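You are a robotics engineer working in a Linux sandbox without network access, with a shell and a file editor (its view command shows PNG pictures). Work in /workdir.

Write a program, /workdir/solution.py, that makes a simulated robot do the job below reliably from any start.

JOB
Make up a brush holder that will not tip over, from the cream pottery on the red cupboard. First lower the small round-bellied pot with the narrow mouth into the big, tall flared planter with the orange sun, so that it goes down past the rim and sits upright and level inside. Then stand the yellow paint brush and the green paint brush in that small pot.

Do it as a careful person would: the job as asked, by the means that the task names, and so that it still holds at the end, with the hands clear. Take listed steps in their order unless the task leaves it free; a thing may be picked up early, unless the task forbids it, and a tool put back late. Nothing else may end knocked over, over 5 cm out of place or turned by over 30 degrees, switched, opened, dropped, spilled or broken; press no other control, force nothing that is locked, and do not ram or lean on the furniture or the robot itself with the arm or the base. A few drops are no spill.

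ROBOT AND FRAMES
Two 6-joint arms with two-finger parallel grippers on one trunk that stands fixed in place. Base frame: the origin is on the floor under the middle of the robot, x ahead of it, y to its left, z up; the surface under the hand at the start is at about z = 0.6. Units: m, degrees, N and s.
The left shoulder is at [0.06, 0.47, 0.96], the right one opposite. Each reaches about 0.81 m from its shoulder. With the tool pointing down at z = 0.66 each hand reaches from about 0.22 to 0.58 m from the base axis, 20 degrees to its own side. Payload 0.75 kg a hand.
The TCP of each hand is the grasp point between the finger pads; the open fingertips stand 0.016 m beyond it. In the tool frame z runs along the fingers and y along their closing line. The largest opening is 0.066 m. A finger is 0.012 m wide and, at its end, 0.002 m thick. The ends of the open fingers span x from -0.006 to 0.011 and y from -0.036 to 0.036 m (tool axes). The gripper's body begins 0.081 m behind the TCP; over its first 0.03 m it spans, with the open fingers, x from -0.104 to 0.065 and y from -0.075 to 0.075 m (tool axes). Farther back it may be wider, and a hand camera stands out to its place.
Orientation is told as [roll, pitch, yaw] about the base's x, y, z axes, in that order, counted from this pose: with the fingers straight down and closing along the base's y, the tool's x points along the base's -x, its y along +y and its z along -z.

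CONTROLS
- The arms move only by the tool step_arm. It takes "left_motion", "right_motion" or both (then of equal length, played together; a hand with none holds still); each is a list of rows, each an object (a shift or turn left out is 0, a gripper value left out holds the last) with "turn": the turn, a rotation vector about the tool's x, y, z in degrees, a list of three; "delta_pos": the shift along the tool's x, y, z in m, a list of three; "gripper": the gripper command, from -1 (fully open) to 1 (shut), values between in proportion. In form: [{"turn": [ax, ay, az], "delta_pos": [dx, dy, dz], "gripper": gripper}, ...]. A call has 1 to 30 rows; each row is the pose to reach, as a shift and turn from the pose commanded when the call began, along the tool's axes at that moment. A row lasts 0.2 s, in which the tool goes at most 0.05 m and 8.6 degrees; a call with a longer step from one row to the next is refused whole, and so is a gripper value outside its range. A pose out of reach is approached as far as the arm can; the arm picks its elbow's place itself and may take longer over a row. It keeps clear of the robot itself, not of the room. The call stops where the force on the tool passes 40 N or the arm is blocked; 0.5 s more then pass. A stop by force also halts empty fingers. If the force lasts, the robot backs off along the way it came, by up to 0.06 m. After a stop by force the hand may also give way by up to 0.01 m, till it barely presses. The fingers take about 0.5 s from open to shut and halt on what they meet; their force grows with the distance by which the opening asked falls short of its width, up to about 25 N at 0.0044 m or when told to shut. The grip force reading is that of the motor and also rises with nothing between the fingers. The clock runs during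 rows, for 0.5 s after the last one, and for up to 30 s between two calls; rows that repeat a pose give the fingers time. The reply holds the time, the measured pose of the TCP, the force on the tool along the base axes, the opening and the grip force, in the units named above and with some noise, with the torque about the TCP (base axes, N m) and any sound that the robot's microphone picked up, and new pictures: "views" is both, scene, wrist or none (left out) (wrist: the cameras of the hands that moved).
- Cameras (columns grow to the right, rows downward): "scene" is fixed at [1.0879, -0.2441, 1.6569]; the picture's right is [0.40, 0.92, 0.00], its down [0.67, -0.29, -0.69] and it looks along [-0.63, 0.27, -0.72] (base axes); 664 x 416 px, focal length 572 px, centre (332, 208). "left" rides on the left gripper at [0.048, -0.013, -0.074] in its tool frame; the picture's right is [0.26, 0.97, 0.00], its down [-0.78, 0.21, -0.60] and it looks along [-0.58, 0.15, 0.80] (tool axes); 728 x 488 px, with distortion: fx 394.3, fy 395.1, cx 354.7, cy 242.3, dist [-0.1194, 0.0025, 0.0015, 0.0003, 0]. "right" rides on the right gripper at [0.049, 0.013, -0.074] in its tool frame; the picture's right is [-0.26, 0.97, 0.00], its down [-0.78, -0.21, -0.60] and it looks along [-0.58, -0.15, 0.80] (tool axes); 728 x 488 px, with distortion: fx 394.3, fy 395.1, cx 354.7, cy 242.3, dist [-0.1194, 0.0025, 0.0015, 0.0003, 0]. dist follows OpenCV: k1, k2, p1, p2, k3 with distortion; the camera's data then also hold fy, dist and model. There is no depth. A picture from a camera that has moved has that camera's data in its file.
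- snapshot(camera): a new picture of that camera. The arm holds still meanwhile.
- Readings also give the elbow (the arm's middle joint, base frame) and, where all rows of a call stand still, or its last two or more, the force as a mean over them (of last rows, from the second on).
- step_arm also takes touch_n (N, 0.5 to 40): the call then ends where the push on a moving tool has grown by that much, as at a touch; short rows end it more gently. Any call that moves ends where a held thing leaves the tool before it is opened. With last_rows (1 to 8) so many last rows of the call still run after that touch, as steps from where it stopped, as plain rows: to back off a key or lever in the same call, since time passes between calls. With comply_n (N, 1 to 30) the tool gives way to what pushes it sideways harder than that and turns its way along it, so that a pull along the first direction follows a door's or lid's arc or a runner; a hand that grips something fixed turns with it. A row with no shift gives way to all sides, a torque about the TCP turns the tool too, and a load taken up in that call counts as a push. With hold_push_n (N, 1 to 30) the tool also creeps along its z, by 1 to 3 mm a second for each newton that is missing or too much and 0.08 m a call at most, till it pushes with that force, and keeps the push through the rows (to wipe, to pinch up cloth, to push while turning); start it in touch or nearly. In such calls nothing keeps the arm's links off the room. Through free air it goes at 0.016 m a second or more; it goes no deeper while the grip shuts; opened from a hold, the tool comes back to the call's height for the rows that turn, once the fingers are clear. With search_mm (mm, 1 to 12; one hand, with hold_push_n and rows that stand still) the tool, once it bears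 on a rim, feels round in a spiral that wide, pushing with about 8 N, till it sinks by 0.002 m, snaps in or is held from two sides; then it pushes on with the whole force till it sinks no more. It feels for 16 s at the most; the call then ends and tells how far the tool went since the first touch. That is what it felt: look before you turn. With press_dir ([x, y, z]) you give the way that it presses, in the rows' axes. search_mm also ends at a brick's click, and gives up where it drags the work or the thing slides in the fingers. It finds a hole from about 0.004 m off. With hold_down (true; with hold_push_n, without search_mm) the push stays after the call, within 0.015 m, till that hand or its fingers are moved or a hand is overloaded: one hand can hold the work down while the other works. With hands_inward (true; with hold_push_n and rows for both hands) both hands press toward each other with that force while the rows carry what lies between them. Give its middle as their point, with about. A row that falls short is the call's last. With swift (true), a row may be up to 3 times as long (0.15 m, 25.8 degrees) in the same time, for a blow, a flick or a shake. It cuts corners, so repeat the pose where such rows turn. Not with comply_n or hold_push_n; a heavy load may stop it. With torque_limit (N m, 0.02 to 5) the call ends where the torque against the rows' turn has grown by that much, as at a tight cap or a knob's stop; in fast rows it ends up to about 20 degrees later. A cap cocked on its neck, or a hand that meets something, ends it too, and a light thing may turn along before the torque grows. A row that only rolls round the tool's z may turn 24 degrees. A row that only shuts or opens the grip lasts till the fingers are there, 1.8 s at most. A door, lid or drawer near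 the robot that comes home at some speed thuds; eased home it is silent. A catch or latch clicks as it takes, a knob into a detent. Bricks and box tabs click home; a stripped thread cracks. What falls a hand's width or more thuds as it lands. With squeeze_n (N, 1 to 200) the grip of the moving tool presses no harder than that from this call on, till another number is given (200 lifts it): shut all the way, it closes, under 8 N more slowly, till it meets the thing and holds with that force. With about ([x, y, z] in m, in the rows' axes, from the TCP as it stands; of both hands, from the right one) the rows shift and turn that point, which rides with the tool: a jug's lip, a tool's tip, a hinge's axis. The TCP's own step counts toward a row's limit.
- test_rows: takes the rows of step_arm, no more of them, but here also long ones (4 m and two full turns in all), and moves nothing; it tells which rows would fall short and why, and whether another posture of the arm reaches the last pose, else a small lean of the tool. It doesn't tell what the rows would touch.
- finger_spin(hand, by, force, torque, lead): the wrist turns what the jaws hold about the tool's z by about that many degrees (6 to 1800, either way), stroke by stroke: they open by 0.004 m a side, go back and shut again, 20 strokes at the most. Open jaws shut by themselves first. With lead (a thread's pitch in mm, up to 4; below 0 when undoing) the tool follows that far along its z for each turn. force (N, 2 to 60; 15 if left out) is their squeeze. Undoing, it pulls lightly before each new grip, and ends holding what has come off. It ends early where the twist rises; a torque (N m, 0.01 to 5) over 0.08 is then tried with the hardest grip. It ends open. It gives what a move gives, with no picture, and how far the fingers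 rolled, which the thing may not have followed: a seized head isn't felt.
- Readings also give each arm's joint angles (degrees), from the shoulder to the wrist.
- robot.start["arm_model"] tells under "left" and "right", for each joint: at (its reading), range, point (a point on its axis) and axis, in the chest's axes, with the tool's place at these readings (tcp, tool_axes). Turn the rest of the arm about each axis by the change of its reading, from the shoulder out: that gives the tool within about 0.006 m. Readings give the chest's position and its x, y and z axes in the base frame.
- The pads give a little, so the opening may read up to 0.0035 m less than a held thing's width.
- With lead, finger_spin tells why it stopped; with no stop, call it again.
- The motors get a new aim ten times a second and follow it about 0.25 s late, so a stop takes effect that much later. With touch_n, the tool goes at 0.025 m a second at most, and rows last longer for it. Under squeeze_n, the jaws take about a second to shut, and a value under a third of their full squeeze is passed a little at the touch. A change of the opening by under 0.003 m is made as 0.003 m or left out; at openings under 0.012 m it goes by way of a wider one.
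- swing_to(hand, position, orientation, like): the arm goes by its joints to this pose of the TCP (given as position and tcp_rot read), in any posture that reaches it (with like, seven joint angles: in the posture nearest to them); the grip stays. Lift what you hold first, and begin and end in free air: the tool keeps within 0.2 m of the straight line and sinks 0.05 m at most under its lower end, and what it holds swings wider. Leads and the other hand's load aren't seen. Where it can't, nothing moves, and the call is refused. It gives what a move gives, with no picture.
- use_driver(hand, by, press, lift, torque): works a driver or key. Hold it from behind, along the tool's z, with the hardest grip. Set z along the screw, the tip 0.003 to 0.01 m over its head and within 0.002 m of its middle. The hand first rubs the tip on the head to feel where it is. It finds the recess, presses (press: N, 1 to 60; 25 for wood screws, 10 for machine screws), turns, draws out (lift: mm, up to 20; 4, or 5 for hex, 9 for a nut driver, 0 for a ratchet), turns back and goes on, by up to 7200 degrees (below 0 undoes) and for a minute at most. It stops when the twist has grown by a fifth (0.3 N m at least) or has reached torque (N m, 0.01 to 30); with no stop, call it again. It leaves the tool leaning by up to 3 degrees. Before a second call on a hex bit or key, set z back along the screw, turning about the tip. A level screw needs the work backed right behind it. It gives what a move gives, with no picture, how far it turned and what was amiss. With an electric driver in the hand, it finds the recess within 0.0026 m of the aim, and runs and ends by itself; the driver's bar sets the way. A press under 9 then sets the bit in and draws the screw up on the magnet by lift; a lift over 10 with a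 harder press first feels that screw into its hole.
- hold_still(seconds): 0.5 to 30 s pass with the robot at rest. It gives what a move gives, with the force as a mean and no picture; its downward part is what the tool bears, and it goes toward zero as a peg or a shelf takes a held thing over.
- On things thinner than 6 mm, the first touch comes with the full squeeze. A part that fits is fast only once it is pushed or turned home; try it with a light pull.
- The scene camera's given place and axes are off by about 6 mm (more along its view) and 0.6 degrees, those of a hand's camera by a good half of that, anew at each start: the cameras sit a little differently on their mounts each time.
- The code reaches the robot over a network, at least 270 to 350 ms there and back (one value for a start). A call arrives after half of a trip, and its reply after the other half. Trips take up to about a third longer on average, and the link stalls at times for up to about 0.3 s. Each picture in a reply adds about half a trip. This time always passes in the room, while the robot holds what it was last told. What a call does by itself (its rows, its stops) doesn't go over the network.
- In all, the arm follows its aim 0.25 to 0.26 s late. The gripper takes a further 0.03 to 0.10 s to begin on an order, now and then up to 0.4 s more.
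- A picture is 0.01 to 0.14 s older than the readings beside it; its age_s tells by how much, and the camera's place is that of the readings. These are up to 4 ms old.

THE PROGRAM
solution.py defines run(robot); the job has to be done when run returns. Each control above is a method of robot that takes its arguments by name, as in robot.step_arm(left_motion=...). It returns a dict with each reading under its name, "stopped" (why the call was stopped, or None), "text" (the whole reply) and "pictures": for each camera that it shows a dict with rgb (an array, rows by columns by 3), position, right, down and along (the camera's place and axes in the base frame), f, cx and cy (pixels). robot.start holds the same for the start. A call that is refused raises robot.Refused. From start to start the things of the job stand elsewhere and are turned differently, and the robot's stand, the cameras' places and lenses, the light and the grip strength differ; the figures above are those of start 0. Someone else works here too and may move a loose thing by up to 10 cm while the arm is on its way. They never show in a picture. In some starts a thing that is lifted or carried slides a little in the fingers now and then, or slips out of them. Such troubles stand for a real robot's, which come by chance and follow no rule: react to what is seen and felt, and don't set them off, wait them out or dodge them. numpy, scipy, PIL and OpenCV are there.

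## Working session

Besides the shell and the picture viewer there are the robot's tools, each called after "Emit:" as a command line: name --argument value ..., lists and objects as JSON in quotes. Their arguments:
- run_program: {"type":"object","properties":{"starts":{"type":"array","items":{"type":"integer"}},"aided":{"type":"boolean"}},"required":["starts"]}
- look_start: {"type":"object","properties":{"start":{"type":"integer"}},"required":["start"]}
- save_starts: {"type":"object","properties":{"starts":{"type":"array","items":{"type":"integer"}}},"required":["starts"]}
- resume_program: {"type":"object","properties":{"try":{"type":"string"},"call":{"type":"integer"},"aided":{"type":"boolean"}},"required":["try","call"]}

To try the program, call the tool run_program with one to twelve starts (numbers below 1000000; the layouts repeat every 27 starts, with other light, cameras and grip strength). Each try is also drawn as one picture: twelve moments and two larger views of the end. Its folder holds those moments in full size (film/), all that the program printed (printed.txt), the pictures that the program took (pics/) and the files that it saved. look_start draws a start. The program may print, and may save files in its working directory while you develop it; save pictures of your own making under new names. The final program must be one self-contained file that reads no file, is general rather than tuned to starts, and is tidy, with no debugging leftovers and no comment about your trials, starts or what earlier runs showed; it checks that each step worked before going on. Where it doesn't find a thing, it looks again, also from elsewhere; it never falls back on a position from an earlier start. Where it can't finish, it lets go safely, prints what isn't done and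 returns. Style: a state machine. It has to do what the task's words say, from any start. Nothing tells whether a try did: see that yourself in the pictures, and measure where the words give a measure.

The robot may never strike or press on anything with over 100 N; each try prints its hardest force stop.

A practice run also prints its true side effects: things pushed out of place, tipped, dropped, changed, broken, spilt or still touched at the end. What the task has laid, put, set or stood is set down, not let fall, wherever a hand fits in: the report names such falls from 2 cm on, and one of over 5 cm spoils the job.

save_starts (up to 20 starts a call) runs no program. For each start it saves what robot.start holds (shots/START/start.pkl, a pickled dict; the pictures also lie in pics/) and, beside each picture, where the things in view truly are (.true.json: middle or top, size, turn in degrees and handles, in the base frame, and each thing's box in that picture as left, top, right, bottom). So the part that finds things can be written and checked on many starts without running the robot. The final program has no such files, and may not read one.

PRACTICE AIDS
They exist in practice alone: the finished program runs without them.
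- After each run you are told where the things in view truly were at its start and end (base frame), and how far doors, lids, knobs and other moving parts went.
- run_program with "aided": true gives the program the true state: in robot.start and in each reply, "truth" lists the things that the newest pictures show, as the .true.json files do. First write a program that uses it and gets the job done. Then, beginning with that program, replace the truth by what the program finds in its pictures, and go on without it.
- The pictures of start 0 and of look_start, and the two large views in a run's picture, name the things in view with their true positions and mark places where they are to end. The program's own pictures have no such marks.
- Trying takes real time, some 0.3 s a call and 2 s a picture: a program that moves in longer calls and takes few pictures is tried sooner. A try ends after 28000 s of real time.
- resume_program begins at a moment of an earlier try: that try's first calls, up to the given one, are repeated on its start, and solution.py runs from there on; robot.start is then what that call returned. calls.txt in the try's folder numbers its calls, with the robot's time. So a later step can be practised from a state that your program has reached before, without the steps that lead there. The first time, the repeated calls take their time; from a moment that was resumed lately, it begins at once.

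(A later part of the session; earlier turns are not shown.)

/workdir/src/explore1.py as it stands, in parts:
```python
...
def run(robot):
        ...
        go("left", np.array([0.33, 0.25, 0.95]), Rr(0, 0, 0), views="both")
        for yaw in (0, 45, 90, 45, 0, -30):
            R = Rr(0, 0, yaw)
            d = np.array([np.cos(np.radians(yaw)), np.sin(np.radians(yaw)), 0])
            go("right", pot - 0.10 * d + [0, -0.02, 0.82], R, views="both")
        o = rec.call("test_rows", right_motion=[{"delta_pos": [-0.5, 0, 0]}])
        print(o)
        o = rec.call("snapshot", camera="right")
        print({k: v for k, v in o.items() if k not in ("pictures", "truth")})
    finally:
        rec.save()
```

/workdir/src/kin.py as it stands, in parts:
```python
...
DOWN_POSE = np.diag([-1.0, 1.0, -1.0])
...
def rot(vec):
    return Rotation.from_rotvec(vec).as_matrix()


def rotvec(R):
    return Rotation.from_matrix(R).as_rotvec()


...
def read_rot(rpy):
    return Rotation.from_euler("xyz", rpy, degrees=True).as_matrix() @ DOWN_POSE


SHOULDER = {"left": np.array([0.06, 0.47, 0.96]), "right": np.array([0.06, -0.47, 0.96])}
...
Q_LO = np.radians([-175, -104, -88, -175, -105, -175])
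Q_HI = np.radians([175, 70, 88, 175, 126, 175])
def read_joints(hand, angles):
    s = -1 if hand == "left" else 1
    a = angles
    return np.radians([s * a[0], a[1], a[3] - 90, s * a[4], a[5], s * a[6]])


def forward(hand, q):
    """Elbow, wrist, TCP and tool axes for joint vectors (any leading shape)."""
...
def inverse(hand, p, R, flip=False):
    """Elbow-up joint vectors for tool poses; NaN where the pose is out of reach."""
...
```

```bash
cd /workdir; ls runs/003_start0 runs/003_start0/pics | head -40; cut -c1-400 runs/003_start0/printed.txt; head -5 runs/003_start0/calls.txt | cut -c1-200
cat > logm.py <<'E'
import pickle,sys,cv2,numpy as np
def grid(ims,cols,out,scale=1.0):
    H=max(i.shape[0] for i in ims);W=max(i.shape[1] for i in ims)
    ims=[np.pad(i,((0,H-i.shape[0]),(0,W-i.shape[1]),(0,0))) for i in ims]
    while len(ims)%cols: ims.append(np.zeros_like(ims[0]))
    g=np.vstack([np.hstack(ims[i:i+cols]) for i in range(0,len(ims),cols)])
    if scale!=1: g=cv2.resize(g,None,fx=scale,fy=scale,interpolation=cv2.INTER_AREA)
    cv2.imwrite(out,g)
if __name__=='__main__':
    log=pickle.load(open(sys.argv[1]+'/log.pkl','rb'))
    cams=sys.argv[2].split(',');idx=[int(a) for a in sys.argv[3].split(',')] if len(sys.argv)>3 and sys.argv[3]!='all' else range(len(log))
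    ims=[]
    for i in idx:
        for c in cams:
            p=log[i][2].get('pictures',{}).get(c)
            if p is not None:
                im=p['rgb'][:,:,::-1].copy();cv2.putText(im,f'{i} {c}',(5,25),0,0.8,(0,255,255),2);ims.append(im)
    grid(ims,int(sys.argv[4]) if len(sys.argv)>4 else 3,'t.png',float(sys.argv[5]) if len(sys.argv)>5 else 1)
E
python3 logm.py runs/003_start0 left,right 2,3,4,5,9,11,12,13,16 3 0.9
```

```text
runs/003_start0:
calls.txt
film
film.png
log.pkl
pics
printed.txt
solution.py

runs/003_start0/pics:
000_left.json
000_left.png
000_right.json
000_right.png
000_scene.json
000_scene.png
001_right.json
001_right.png
001_scene.json
001_scene.png
002_left.json
002_left.png
002_scene.json
002_scene.png
003_left.json
003_left.png
003_scene.json
003_scene.png
004_left.json
004_left.png
004_scene.json
004_scene.png
005_left.json
005_left.png
005_scene.json
005_scene.png
006_left.json
006_left.png
006_scene.json
006_scene.png
right t 2.7 to [ 0.33 -0.25  0.95] err [ 1.2  2.  -3.9] [-0.7  1.3  0.1] [13.9, 11.0, 0.8] [39.1, 3.3, 0.0, 108.3, 0.3, 69.9, 38.9] None
clock: 2.7
left_position: [0.3352, 0.3008, 1.0054]
left_tcp_rot: [0.4, 0.4, -0.1]
left_contact_force: [2.1, -0.9, 0.9]
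left_mean force: [1.21, -0.48, 0.8]
left_moment: [-0.04, 0.12, -0.02]
left_grip_width: 0.0659
left_grip_force: 0.1
left_joint angles: [31.7, -5.5, 0.0, 106.8, -0.1, 79.2, 31.6]
left_elbow: [0.0861, 0.454, 1.2639]
right_position: [0.3312, -0.248, 0.9461]
right_tcp_rot: [-0.7, 1.3, 0.1]
right_contact_force: [13.9, 11.0, 0.8]
right_mean force: [12.49, 10.91, 0.95]
right_moment: [-0.35, 0.24, 0.02]
right_grip_width: 0.0659
right_grip_force: 0.1
right_joint angles: [39.1, 3.3, 0.0, 108.3, 0.3, 69.9, 38.9]
right_elbow: [0.1188, -0.4219, 1.2559]
right joints allow a turn about the tool's z of: [130.0, -210.0]
chest position: [-0.0, 0.0, 0.9601]
chest axes: [[1.0, 0.0, 0.0], [0.0, 1.0, 0.0], [0.0, 0.0, 1.0]]
dict_keys(['stopped', 'text', 'clock', 'left_position', 'left_tcp_rot', 'left_contact_force', 'left_mean force', 'left_moment', 'left_grip_width', 'left_grip_force', 'left_joint angles', 'left_elbow', 'right_position', 'right_tcp_rot', 'right_contact_force', 'right_mean force', 'right_moment', 'right_grip_width', 'right_grip_force', 'right_joint angles', 'right_elbow', "right joints allow a turn a
left t 6.2 to [0.409 0.085 0.82 ] err [-2.1  3.4  0.3] [0.7 0.  0. ] [-18.6, 19.4, 0.9] [43.9, 50.1, 0.0, 58.1, 10.0, 83.3, 41.8] None
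left t 9.3 to [0.421 0.113 0.82 ] err [ 0.7  1.5 -1. ] [0.4 0.1 0.3] [-4.0, 3.0, 2.9] [44.6, 51.9, 0.0, 54.9, -0.2, 88.7, -0.1] None
left t 12.4 to [0.449 0.125 0.82 ] err [ 0.1  1.7 -8.4] [0.9 0.7 0.3] [10.9, -11.6, 1.1] [45.5, 52.2, 0.0, 55.9, -10.6, 84.1, -42.2] None
left t 14.9 to [0.469 0.12  0.82 ] err [ -4.4   4.6 -21.7] [1.9 2.1 0.3] [16.8, -17.8, -6.7] [45.8, 52.2, 0.0, 58.6, -14.7, 76.7, -70.1] None
left t 17.4 to [0.449 0.125 0.82 ] err [ -6.2   3.7 -15. ] [ 1.7  1.3 -0.3] [-8.9, 8.8, -4.3] [45.8, 52.1, 0.0, 57.6, -10.7, 83.5, -42.2] None
left t 20.5 to [0.421 0.113 0.82 ] err [-0.9  0.2 -2. ] [ 0.8  0.2 -0.5] [7.9, -8.4, 2.8] [45.0, 52.1, 0.0, 54.8, -0.6, 88.8, -0.5] None
left t 23.6 to [0.409 0.085 0.82 ] err [-2.3  2.1 -9.9] [ 1.4  0.9 -0.4] [13.4, -13.7, -0.1] [44.0, 52.2, 0.0, 56.2, 10.0, 84.3, 41.6] None
left t 26.1 to [0.414 0.065 0.82 ] err [ -4.9   4.2 -21.6] [ 2.   1.7 -0.7] [19.6, -18.7, -5.0] [43.7, 52.2, 0.0, 58.7, 14.5, 76.7, 69.0] None
left t 29.4 to [0.33 0.25 0.95] err [ 0.2 -2.4 -4.5] [ 1.   1.2 -0.1] [11.8, -10.9, -1.9] [39.4, 3.3, 0.0, 108.4, 0.0, 69.9, 39.2] None
right t 32.9 to [0.349 0.065 0.82 ] err [ 0.7 -8.9  9.1] [-0.1  0.4  0.2] [-6.3, -13.1, 2.5] [61.1, 70.1, 0.0, 15.6, 0.4, 94.6, 60.9] None
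right t 36.0 to [ 0.378 -0.006  0.82 ] err [ -6.1 -10.  -15.3] [-1.8  1.3  0. ] [17.4, 27.4, -4.2] [55.5, 52.3, 0.0, 55.7, 0.0, 74.4, 10.4] None
right t 39.1 to [ 0.449 -0.035  0.82 ] err [-4.9 -5.6  4.5] [ 0.2  0.1 -0.3] [-22.1, -24.4, 0.0] [48.1, 55.7, 0.0, 45.0, 0.2, 79.3, -41.7] None
right t 42.2 to [ 0.378 -0.006  0.82 ] err [ -4.9 -12.  -15.2] [-1.6  1.3 -0.1] [12.7, 17.9, -6.0] [55.2, 51.8, 0.0, 56.5, 0.2, 73.8, 10.2] None
right t 45.3 to [0.349 0.065 0.82 ] err [-0.4 -8.2  5.1] [0.1 0.1 0.3] [-11.3, -23.6, -0.2] [61.2, 68.3, 0.0, 19.9, 0.2, 91.8, 60.9] None
right t 46.6 to [0.362 0.115 0.82 ] err [-13.4 -56.9   5.5] [ 0.2  0.  29.1] [-7.2, -14.0, 2.9] [61.2, 70.2, 0.0, 16.0, 0.2, 93.7, 62.1] None
{'stopped': None, 'text': 'right hand would fall short: row 1 (row 1: joint 2 at its end (1 is at the shoulder); short by 0.497 m and 0.0 degrees; no clear posture reaches the last pose from here)', 'right hand would fall short': 'row 1 (row 1: joint 2 at its end (1 is at the shoulder); short by 0.497 m and 0.0 degrees; no clear posture reaches the last pose from here)', 'truth': [{'name': 'sun pi
{'stopped': None, 'text': 'taken', 'taken': ''}
1 2.7 s step_arm
2 6.2 s step_arm
3 9.3 s step_arm
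4 12.4 s step_arm
5 14.9 s step_arm
```

View /workdir/t.png

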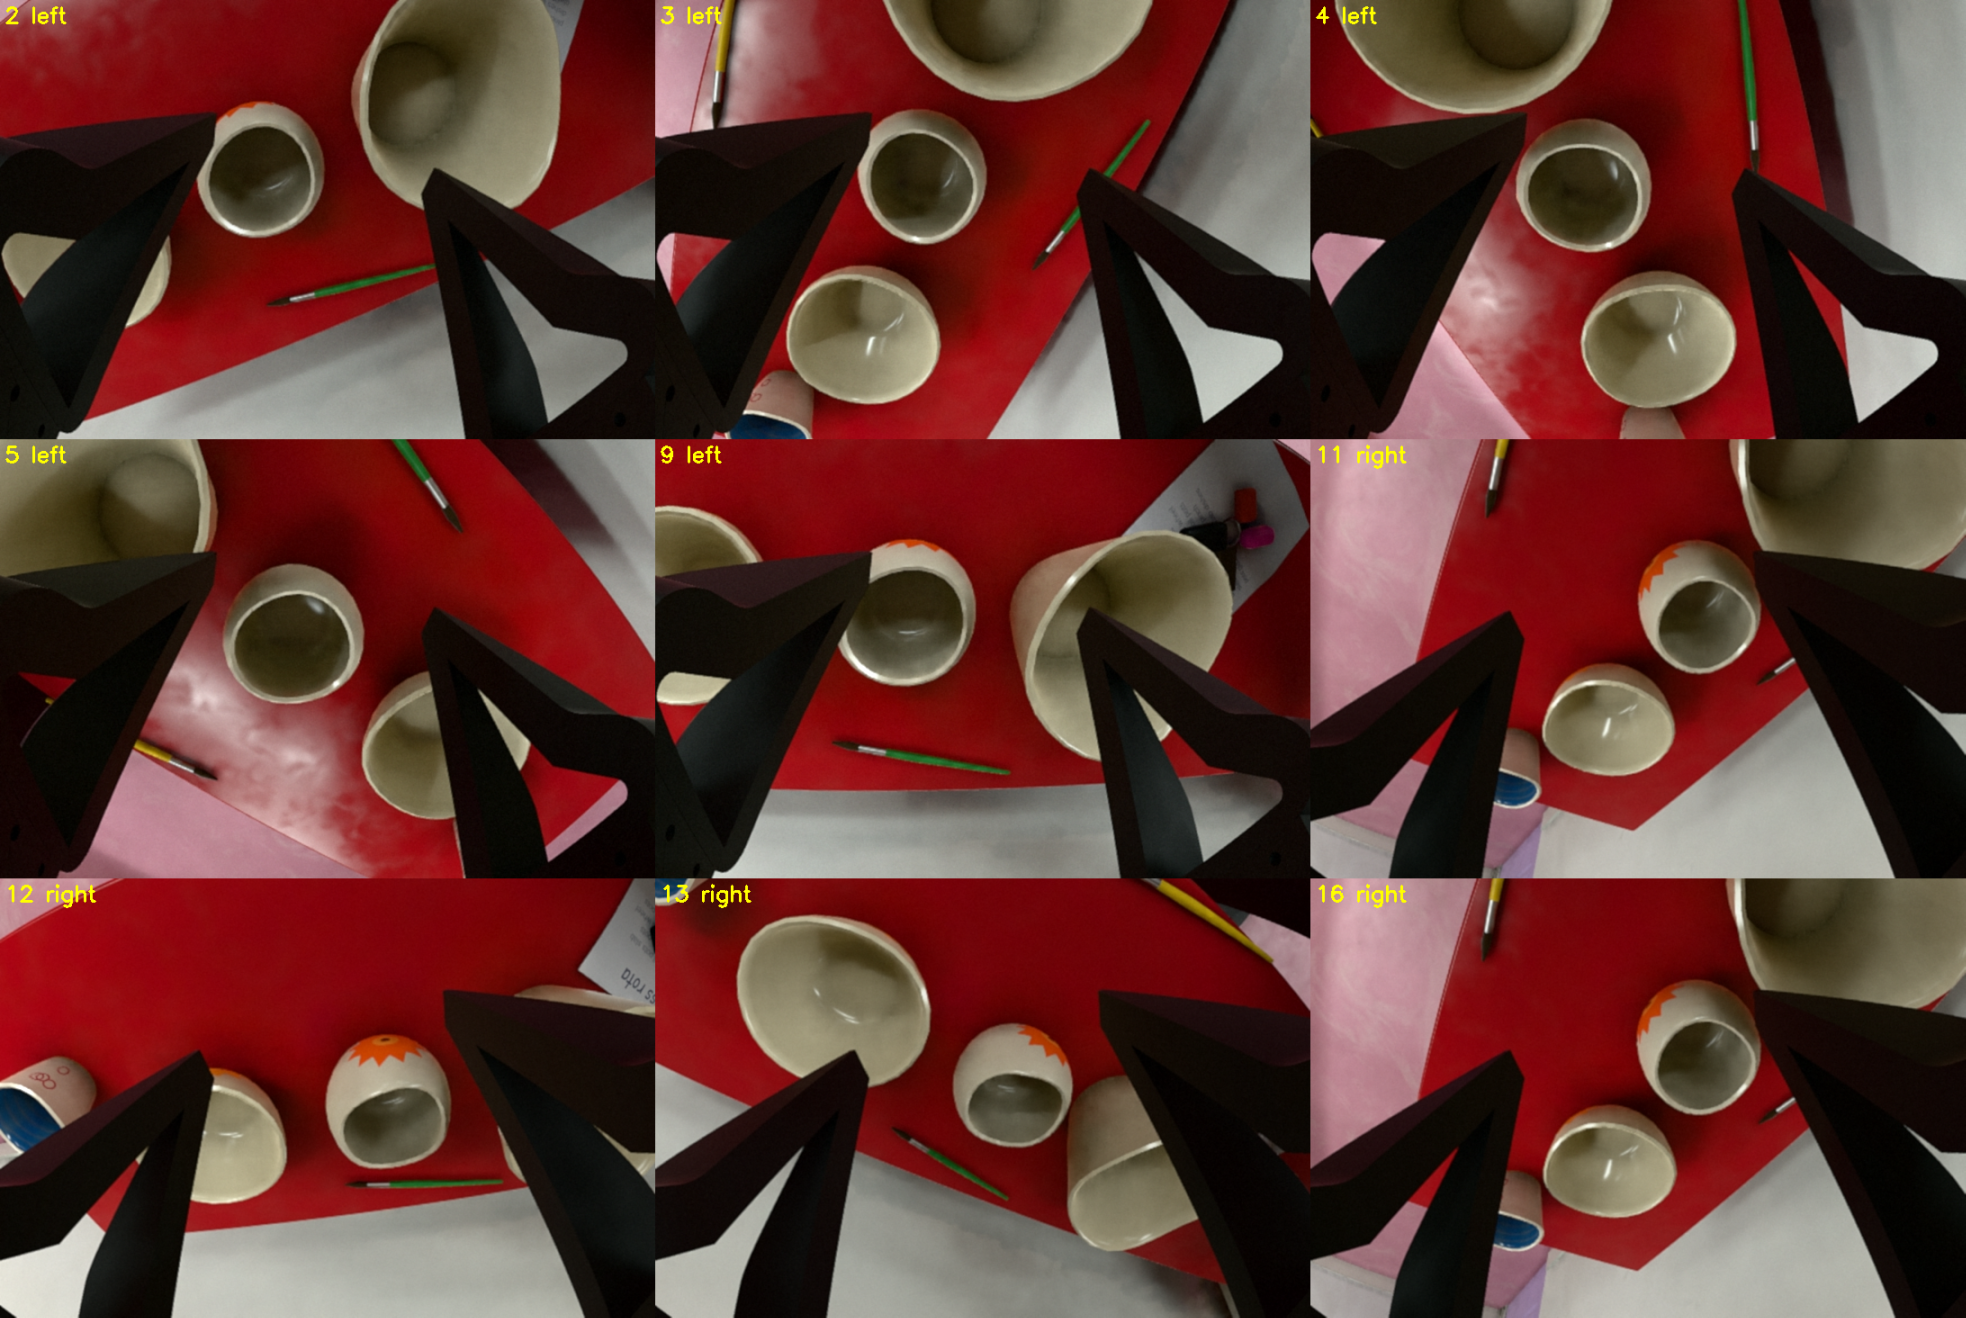

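```bash
cd /workdir; cat > /tmp/t.py <<'E'
import sys;sys.path.insert(0,'/workdir/src');sys.path.insert(0,'/workdir')
from kin import *
import pickle,cv2
from logm import grid
np.set_printoptions(suppress=True,linewidth=200)
log=pickle.load(open('runs/003_start0/log.pkl','rb'))
cmd={h:(np.array(log[0][2][h+'_position']),DOWN_POSE) for h in('left','right')}
def proj(c,P):
    d=P-c['position'];x=d@c['right']/(d@c['along']);y=d@c['down']/(d@c['along'])
    r2=x*x+y*y;k=1+c['dist'][0]*r2+c['dist'][1]*r2*r2 if 'dist' in c else 1
    return np.stack([c['cx']+c['f']*x*k,c['cy']+c.get('fy',c['f'])*y*k],-1)
ims=[]
for i,(n,kw,o) in enumerate(log):
    if n!='step_arm':continue
    h='left' if 'left_motion' in kw else 'right'
    r=kw[h+'_motion'][-1];p,R=cmd[h];cmd[h]=(p+R@r['delta_pos'],R@rot(np.radians(r['turn'])))
    qc=inverse(h,*cmd[h]);qm=read_joints(h,o[h+'_joint angles'])
    print(i,h,np.round(np.degrees(qc),1),np.round(np.degrees(qm-qc),1))
    c=o['pictures'][h];im=c['rgb'][:,:,::-1].copy()
    t=np.linspace(0,6.283,40)
    for (x,y,z,r) in[(0.449,0.085,0.680,0.036),(0.351,0.182,0.709,0.07),(0.555,-0.019,0.668,0.064)]:
        cv2.polylines(im,[proj(c,np.stack([x+r*np.cos(t),y+r*np.sin(t),z+0*t],-1)).astype('i4')],True,(0,255,0))
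    for (x,y,a) in[(0.277,-0.013,-36),(0.54,0.215,-57)]:
        s=np.linspace(-.09,.09,8);a=np.radians(a)
        cv2.polylines(im,[proj(c,np.stack([x+s*np.cos(a),y+s*np.sin(a),0.604+0*s],-1)).astype('i4')],False,(255,255,0))
    if i in(2,3,4,5,9,10,11,12,13):ims.append(im)
grid(ims,3,'t.png',0.7)
E
python3 /tmp/t.py
```

```text
1 right [39.2  1.7 19.4  0.  68.8 39.2] [-0.1  1.6 -1.1  0.3  1.1 -0.3]
2 left [-43.9  50.7 -33.  -10.4  83.4 -41.7] [-0.  -0.6  1.1  0.4 -0.1 -0.1]
3 left [-44.7  51.5 -34.7   0.1  88.1   0.3] [ 0.1  0.4 -0.4  0.1  0.6 -0.2]
4 left [-45.6  50.7 -33.   10.5  83.3  42.2] [ 0.1  1.5 -1.1  0.1  0.8  0. ]
5 left [-45.9  49.4 -30.5  14.9  75.8  69.9] [ 0.1  2.8 -0.9 -0.2  0.9  0.2]
6 left [-45.6  50.7 -33.   10.5  83.3  42.2] [-0.2  1.4  0.6  0.2  0.2  0. ]
7 left [-44.7  51.5 -34.7   0.1  88.1   0.3] [-0.3  0.6 -0.5  0.5  0.7  0.2]
8 left [-43.9  50.7 -33.  -10.4  83.4 -41.7] [-0.1  1.5 -0.8  0.4  0.9  0.1]
9 left [-43.5  49.4 -30.6 -14.8  76.  -69.3] [-0.2  2.8 -0.7  0.3  0.7  0.3]
10 left [-39.2   1.7  19.4  -0.   68.8 -39.2] [-0.2  1.6 -1.   0.   1.1 -0. ]
11 right [61.6  nan  nan  nan  nan  nan] [-0.5  nan  nan  nan  nan  nan]
12 right [ 55.6  52.  -37.    0.   75.   10.6] [-0.1  0.3  2.7  0.  -0.6 -0.2]
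13 right [ 48.2  58.6 -49.8   0.   81.2 -41.8] [-0.1 -2.9  4.8  0.2 -1.9  0.1]
14 right [ 55.6  52.  -37.    0.   75.   10.6] [-0.4 -0.2  3.5  0.2 -1.2 -0.4]
15 right [61.6  nan  nan  nan  nan  nan] [-0.4  nan  nan  nan  nan  nan]
16 right [62.7  nan  nan  nan  nan  nan] [-1.5  nan  nan  nan  nan  nan]
```

View /workdir/t.png

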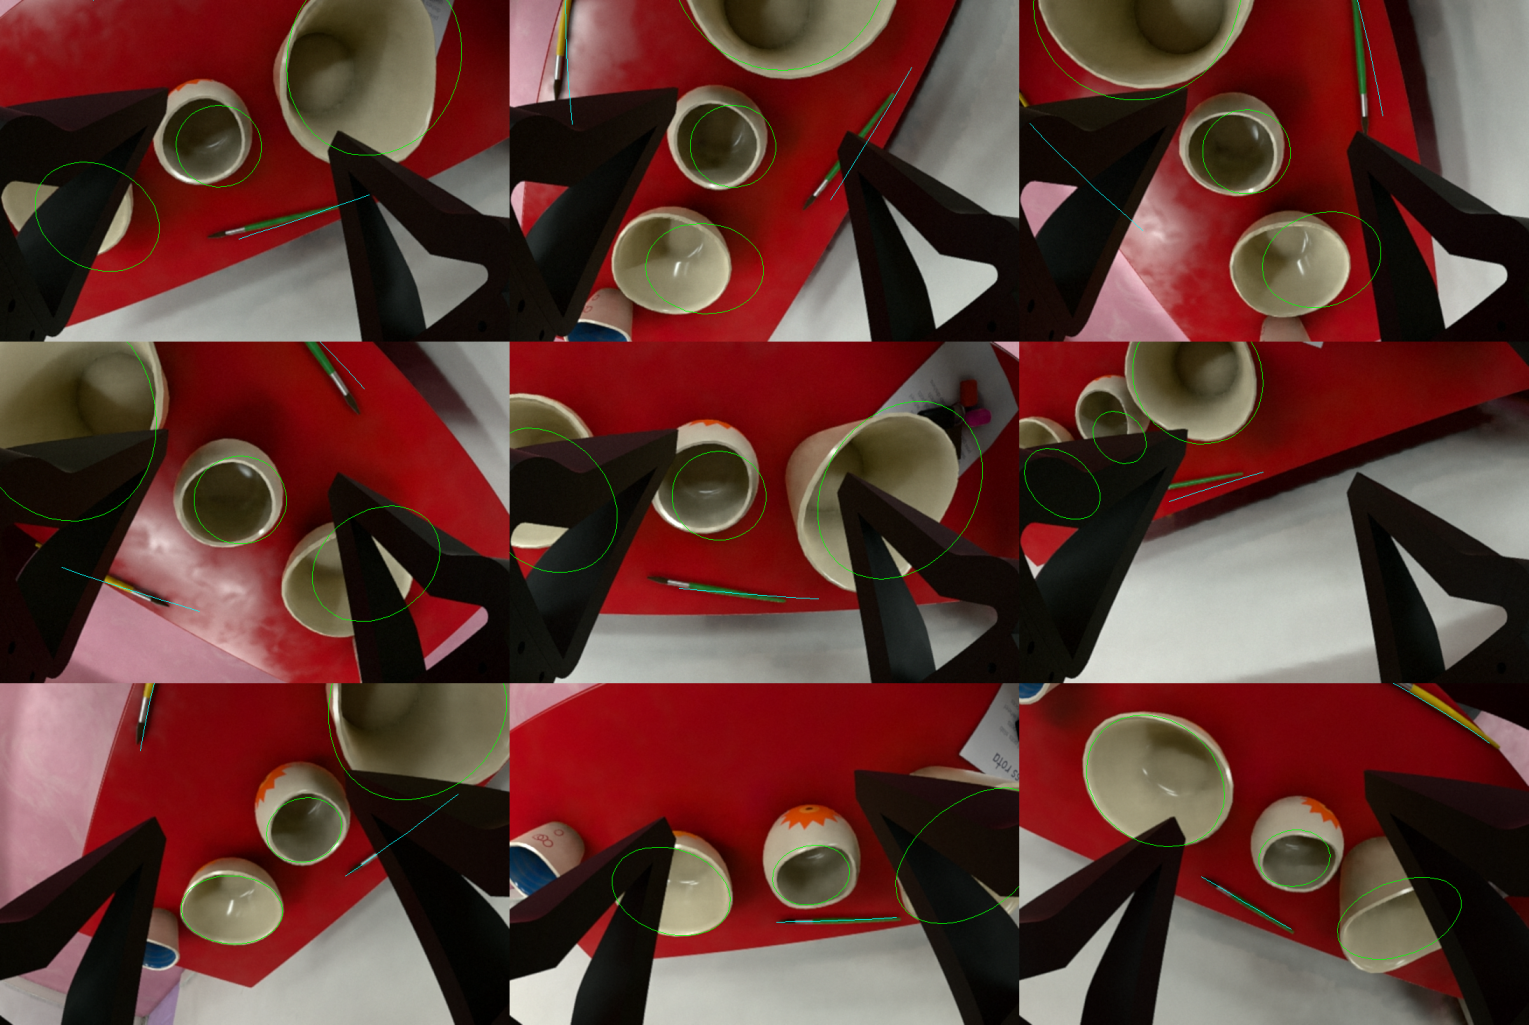

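```bash
cd /workdir; cat > /tmp/t.py <<'E'
import sys;sys.path.insert(0,'/workdir/src');sys.path.insert(0,'/workdir')
from kin import *
import pickle,cv2
from logm import grid
def proj(c,P):
    d=P-c['position'];x=d@c['right']/(d@c['along']);y=d@c['down']/(d@c['along'])
    return np.stack([c['cx']+c['f']*x,c['cy']+c.get('fy',c['f'])*y],-1)
ims=[]
for s,h in[(3,'left'),(15,'left'),(16,'right'),(8,'right'),(10,'left'),(14,'right')]:
    d=pickle.load(open(f'shots/{s}/start.pkl','rb'));c=d['pictures']['scene']
    p=np.array(d[h+'_position']);R=read_rot(d[h+'_tcp_rot'])
    u=proj(c,p-0.09*R[:,2]);k=3
    im=(255*(c['rgb'][:,:,::-1]/255.)**0.45).astype('u1')
    M=np.array([[k,0,330-k*u[0]],[0,k,330-k*u[1]]]);im=cv2.warpAffine(im,M,(660,660),flags=cv2.INTER_CUBIC)
    sy=-1 if h=='left' else 1
    for (x0,x1,y0,y1,z0,z1),col in[((-.03,.035,-.075,.075,-.105,-.081),(0,255,0)),((-.104,-.06,-.021,.021,-.135,-.085),(0,255,255)),((.035,.065,.013*sy-.013,.013*sy+.013,-.095,-.068),(255,0,255)),((-.006,.011,-.036,.036,.015,.016),(255,255,0)),((-.025,.025,-.03,.03,-.2,-.105),(255,0,0))]:
        C=np.array([[x,y,z] for x in(x0,x1) for y in(y0,y1) for z in(z0,z1)])
        U=(proj(c,p+C@R.T)*k+M[:,2]).astype(int)
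        for a in range(8):
            for b in(1,2,4):
                if a&b==0:cv2.line(im,tuple(U[a]),tuple(U[a|b]),col,1)
    ims.append(im)
grid(ims,3,'t.png',1)
E
python3 /tmp/t.py
```

```text
(no output)
```

View /workdir/t.png

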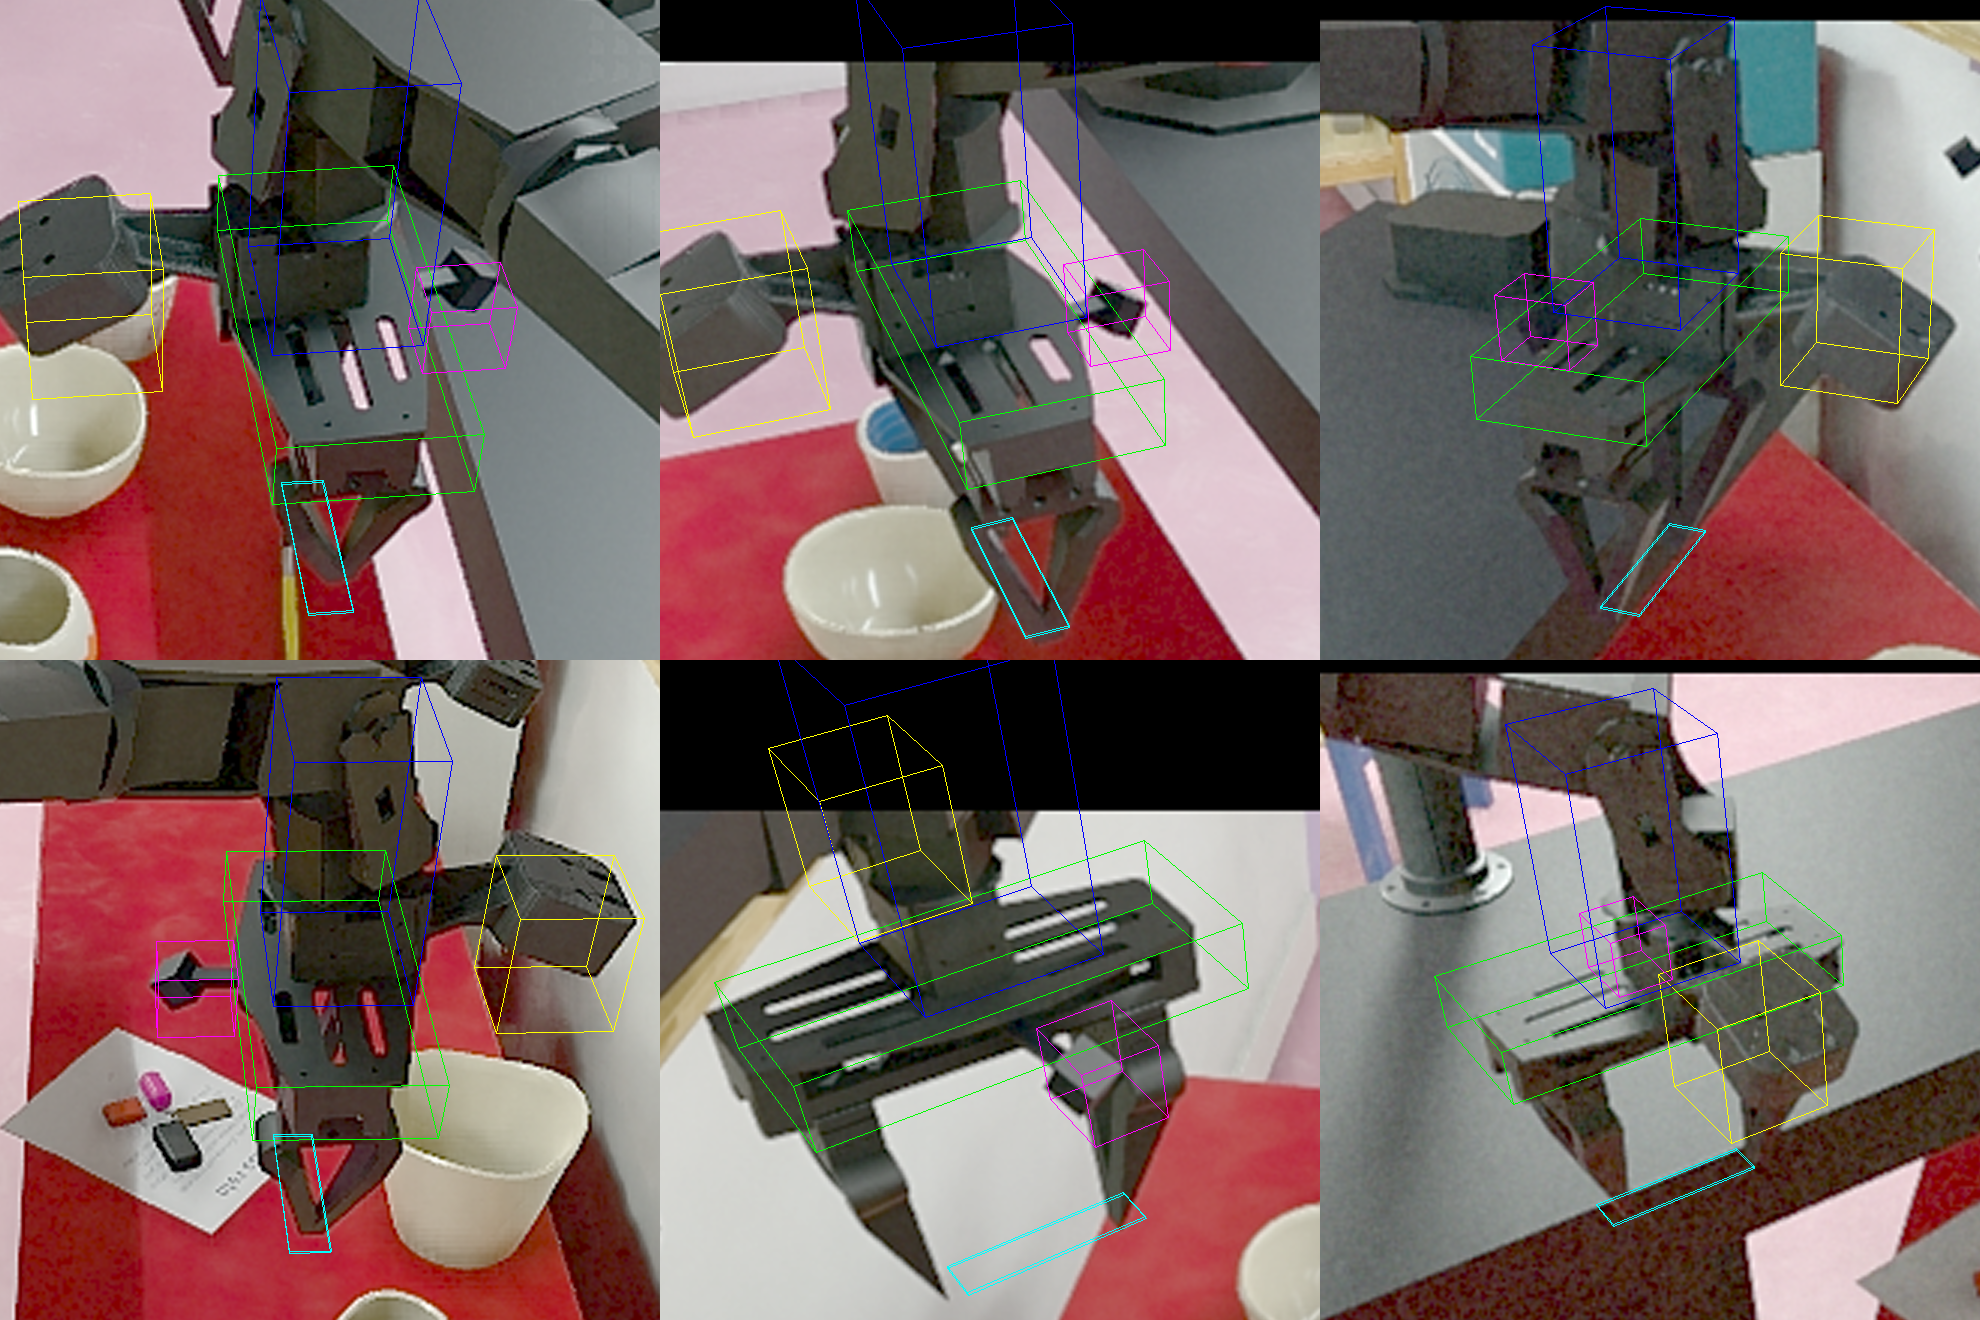

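```bash
cd /workdir; cat > src/coll0.py <<'E'

TOP = 0.6
def hand_spheres(hand, width):
    side = -1 if hand == "left" else 1
    rows = []
    for s in (-1, 1):
        h = width / 2
        rows += [(0.002, s * (h + 0.002), 0.012, 0.005), (0.002, s * (h + 0.004), -0.003, 0.008)]
        for t in (-1, 1):
            rows += [(t * 0.009, s * (h + 0.007), -0.022, 0.008), (t * 0.018, s * (h + 0.010), -0.045, 0.012),
                     (t * 0.012, s * (h + 0.016), -0.068, 0.016), (t * 0.010, s * 0.061, -0.09, 0.016),
                     (t * 0.016, s * 0.03, -0.092, 0.016)]
    rows += [(-0.083, 0, -0.108, 0.031), (-0.045, 0, -0.115, 0.02), (0.053, side * 0.013, -0.081, 0.013),
             (0, 0, -0.125, 0.035), (0, 0, -0.16, 0.04), (0, 0, -0.2, 0.042)]
    return np.array(rows)

def arm_spheres(hand, q, width=0.066):
    elbow, wrist, p, R = forward(hand, q)
    H = hand_spheres(hand, width)
    pts = p[..., None, :] + np.einsum("...ij,kj->...ki", R, H[:, :3])
    f = np.linspace(0, 0.83, 6)[:, None]
    fore = elbow[..., None, :] * (1 - f) + wrist[..., None, :] * f
    g = np.array([0.5, 0.75])[:, None]
    upper = SHOULDER[hand] * (1 - g) + elbow[..., None, :] * g
    return np.concatenate([pts, fore, upper], -2), np.r_[H[:, 3], [0.05, 0.045, 0.04, 0.035, 0.035, 0.04], [0.05, 0.05]]

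def clearance(P, r, wall, vessels, other=None):
    d = np.minimum(P[..., 2] - TOP, wall[2] - P[..., :2] @ wall[:2])
    bx, bz = P[..., 0] - 0.175, np.abs(P[..., 2] - 0.805) - 0.03
    d = np.minimum(d, np.hypot(np.maximum(bx, 0), np.maximum(bz, 0)) + np.minimum(np.maximum(bx, bz), 0))
    for x, y, rad, h in vessels:
        a, b = np.hypot(P[..., 0] - x, P[..., 1] - y) - rad, P[..., 2] - TOP - h
        d = np.minimum(d, np.hypot(np.maximum(a, 0), np.maximum(b, 0)) + np.minimum(np.maximum(a, b), 0))
    if other is not None:
        for c, rc in zip(*other):
            d = np.minimum(d, np.linalg.norm(P - c, axis=-1) - rc)
    return (d - r).min(-1)
E
cat > src/explore2.py <<'E'

import pickle
def run(robot):
    log = [("start", {}, robot.start)]
    st = robot.start
    T = {t["name"]: t for t in st["truth"] if "centre" in t}
    ang = np.radians(T["key bunch"]["yaw"] + 70)
    n = np.array([np.cos(ang), np.sin(ang)])
    wall = np.r_[n, n @ T["sun bowl"]["centre"][:2] + 0.199]
    ves = [(*T[k]["centre"][:2], T[k]["size"][0] / 2, T[k]["size"][2]) for k in ("sun pinch pot", "sun planter", "sun bowl", "doodled cup") if k in T]
    rng = np.random.default_rng(int(1e4 * abs(st["left_position"][0])))
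    qc = {h: inverse(h, np.array(st[h + "_position"]), DOWN_POSE) for h in ("left", "right")}
    def free(h, a, b, m=0.03):
        o = "left" if h == "right" else "right"
        Q = a + np.linspace(0, 1, 25)[:, None] * (b - a)
        c = clearance(*arm_spheres(h, Q), wall, ves, arm_spheres(o, qc[o]))
        return c[3:].min() > m and c.min() > 0.0
    def go(h, q, **kw):
        _, _, p0, R0 = forward(h, qc[h])
        _, _, p1, R1 = forward(h, q)
        k = int(max(np.linalg.norm(p1 - p0) / 0.03, np.abs(q - qc[h]).max() / 0.09, 1)) + 1
        Q = qc[h] + np.linspace(0, 1, k + 1)[1:, None] * (q - qc[h])
        Q = np.vstack([Q, Q[-1:], Q[-1:]])
        for i in range(0, len(Q), 30):
            _, _, p0, R0 = forward(h, qc[h])
            _, _, P, R = forward(h, Q[i:i + 30])
            rows = [{"delta_pos": list(R0.T @ (a - p0)), "turn": list(np.degrees(rotvec(R0.T @ b)))} for a, b in zip(P, R)]
            out = robot.step_arm(**{h + "_motion": rows}, **(kw if i + 30 >= len(Q) else {}))
            qc[h] = Q[i:i + 30][-1]
        out.pop("truth", None)
        log.append((h, qc[h].copy(), out))
        print(h, out["clock"], np.round(np.degrees(q), 1), np.round(np.degrees(read_joints(h, out[h + "_joint angles"]) - q), 1), out["stopped"])
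        if out["stopped"]: raise RuntimeError(out["stopped"])
    def park(h):
        s = 1 if h == "left" else -1
        for az in (10, 25, 40, 55, 65):
            q = np.radians([-s * az, -30, 40, 0, 80, -s * az])
            if free(h, qc[h], q, 0.01):
                return go(h, q)
        print("no park")
    try:
        park("right")
        for h in ("left", "right"):
            cam = np.array([-0.576, 0.153 if h == "left" else -0.153, 0.803])
            cpos = np.array([0.048, -0.013 if h == "left" else 0.013, -0.074])
            done = 0
            for _ in range(6000):
                v = ves[rng.choice([0, 0, 1, 1, 2])]
                aim = np.array([v[0], v[1], 0.66]) + rng.normal(0, 0.02, 3)
                R = read_rot([0, 0, rng.uniform(-150, 150)]) @ rot(np.radians([rng.uniform(-25, 25), rng.uniform(-25, 40), 0]))
                p = aim - R @ (cam * rng.uniform(0.19, 0.36) + cpos)
                q = inverse(h, p, R)
                if not (np.all(q > Q_LO + 0.2) and np.all(q < Q_HI - 0.2) and q[4] > 0.3 and q[2] > -0.9 and abs(q[3]) < 1.5): continue
                if not free(h, qc[h], q, 0.035): continue
                go(h, q, views="wrist")
                if done % 2 == 0:
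                    for amp in (0.5, 1.5, 3):
                        q2 = qc[h] + np.radians(amp) * rng.uniform(-1, 1, 6)
                        if free(h, qc[h], q2, 0.025): go(h, q2)
                done += 1
                if done >= 14: break
            up = qc[h].copy(); up[1] -= 0.3
            if free(h, qc[h], up, 0.01): go(h, up)
            park(h)
            log.append(("scene", None, robot.snapshot(camera="scene")))
    finally:
        pickle.dump(log, open("log.pkl", "wb"))
E
cat src/kin.py src/coll0.py src/explore2.py > solution.py
```

```text
(no output)
```

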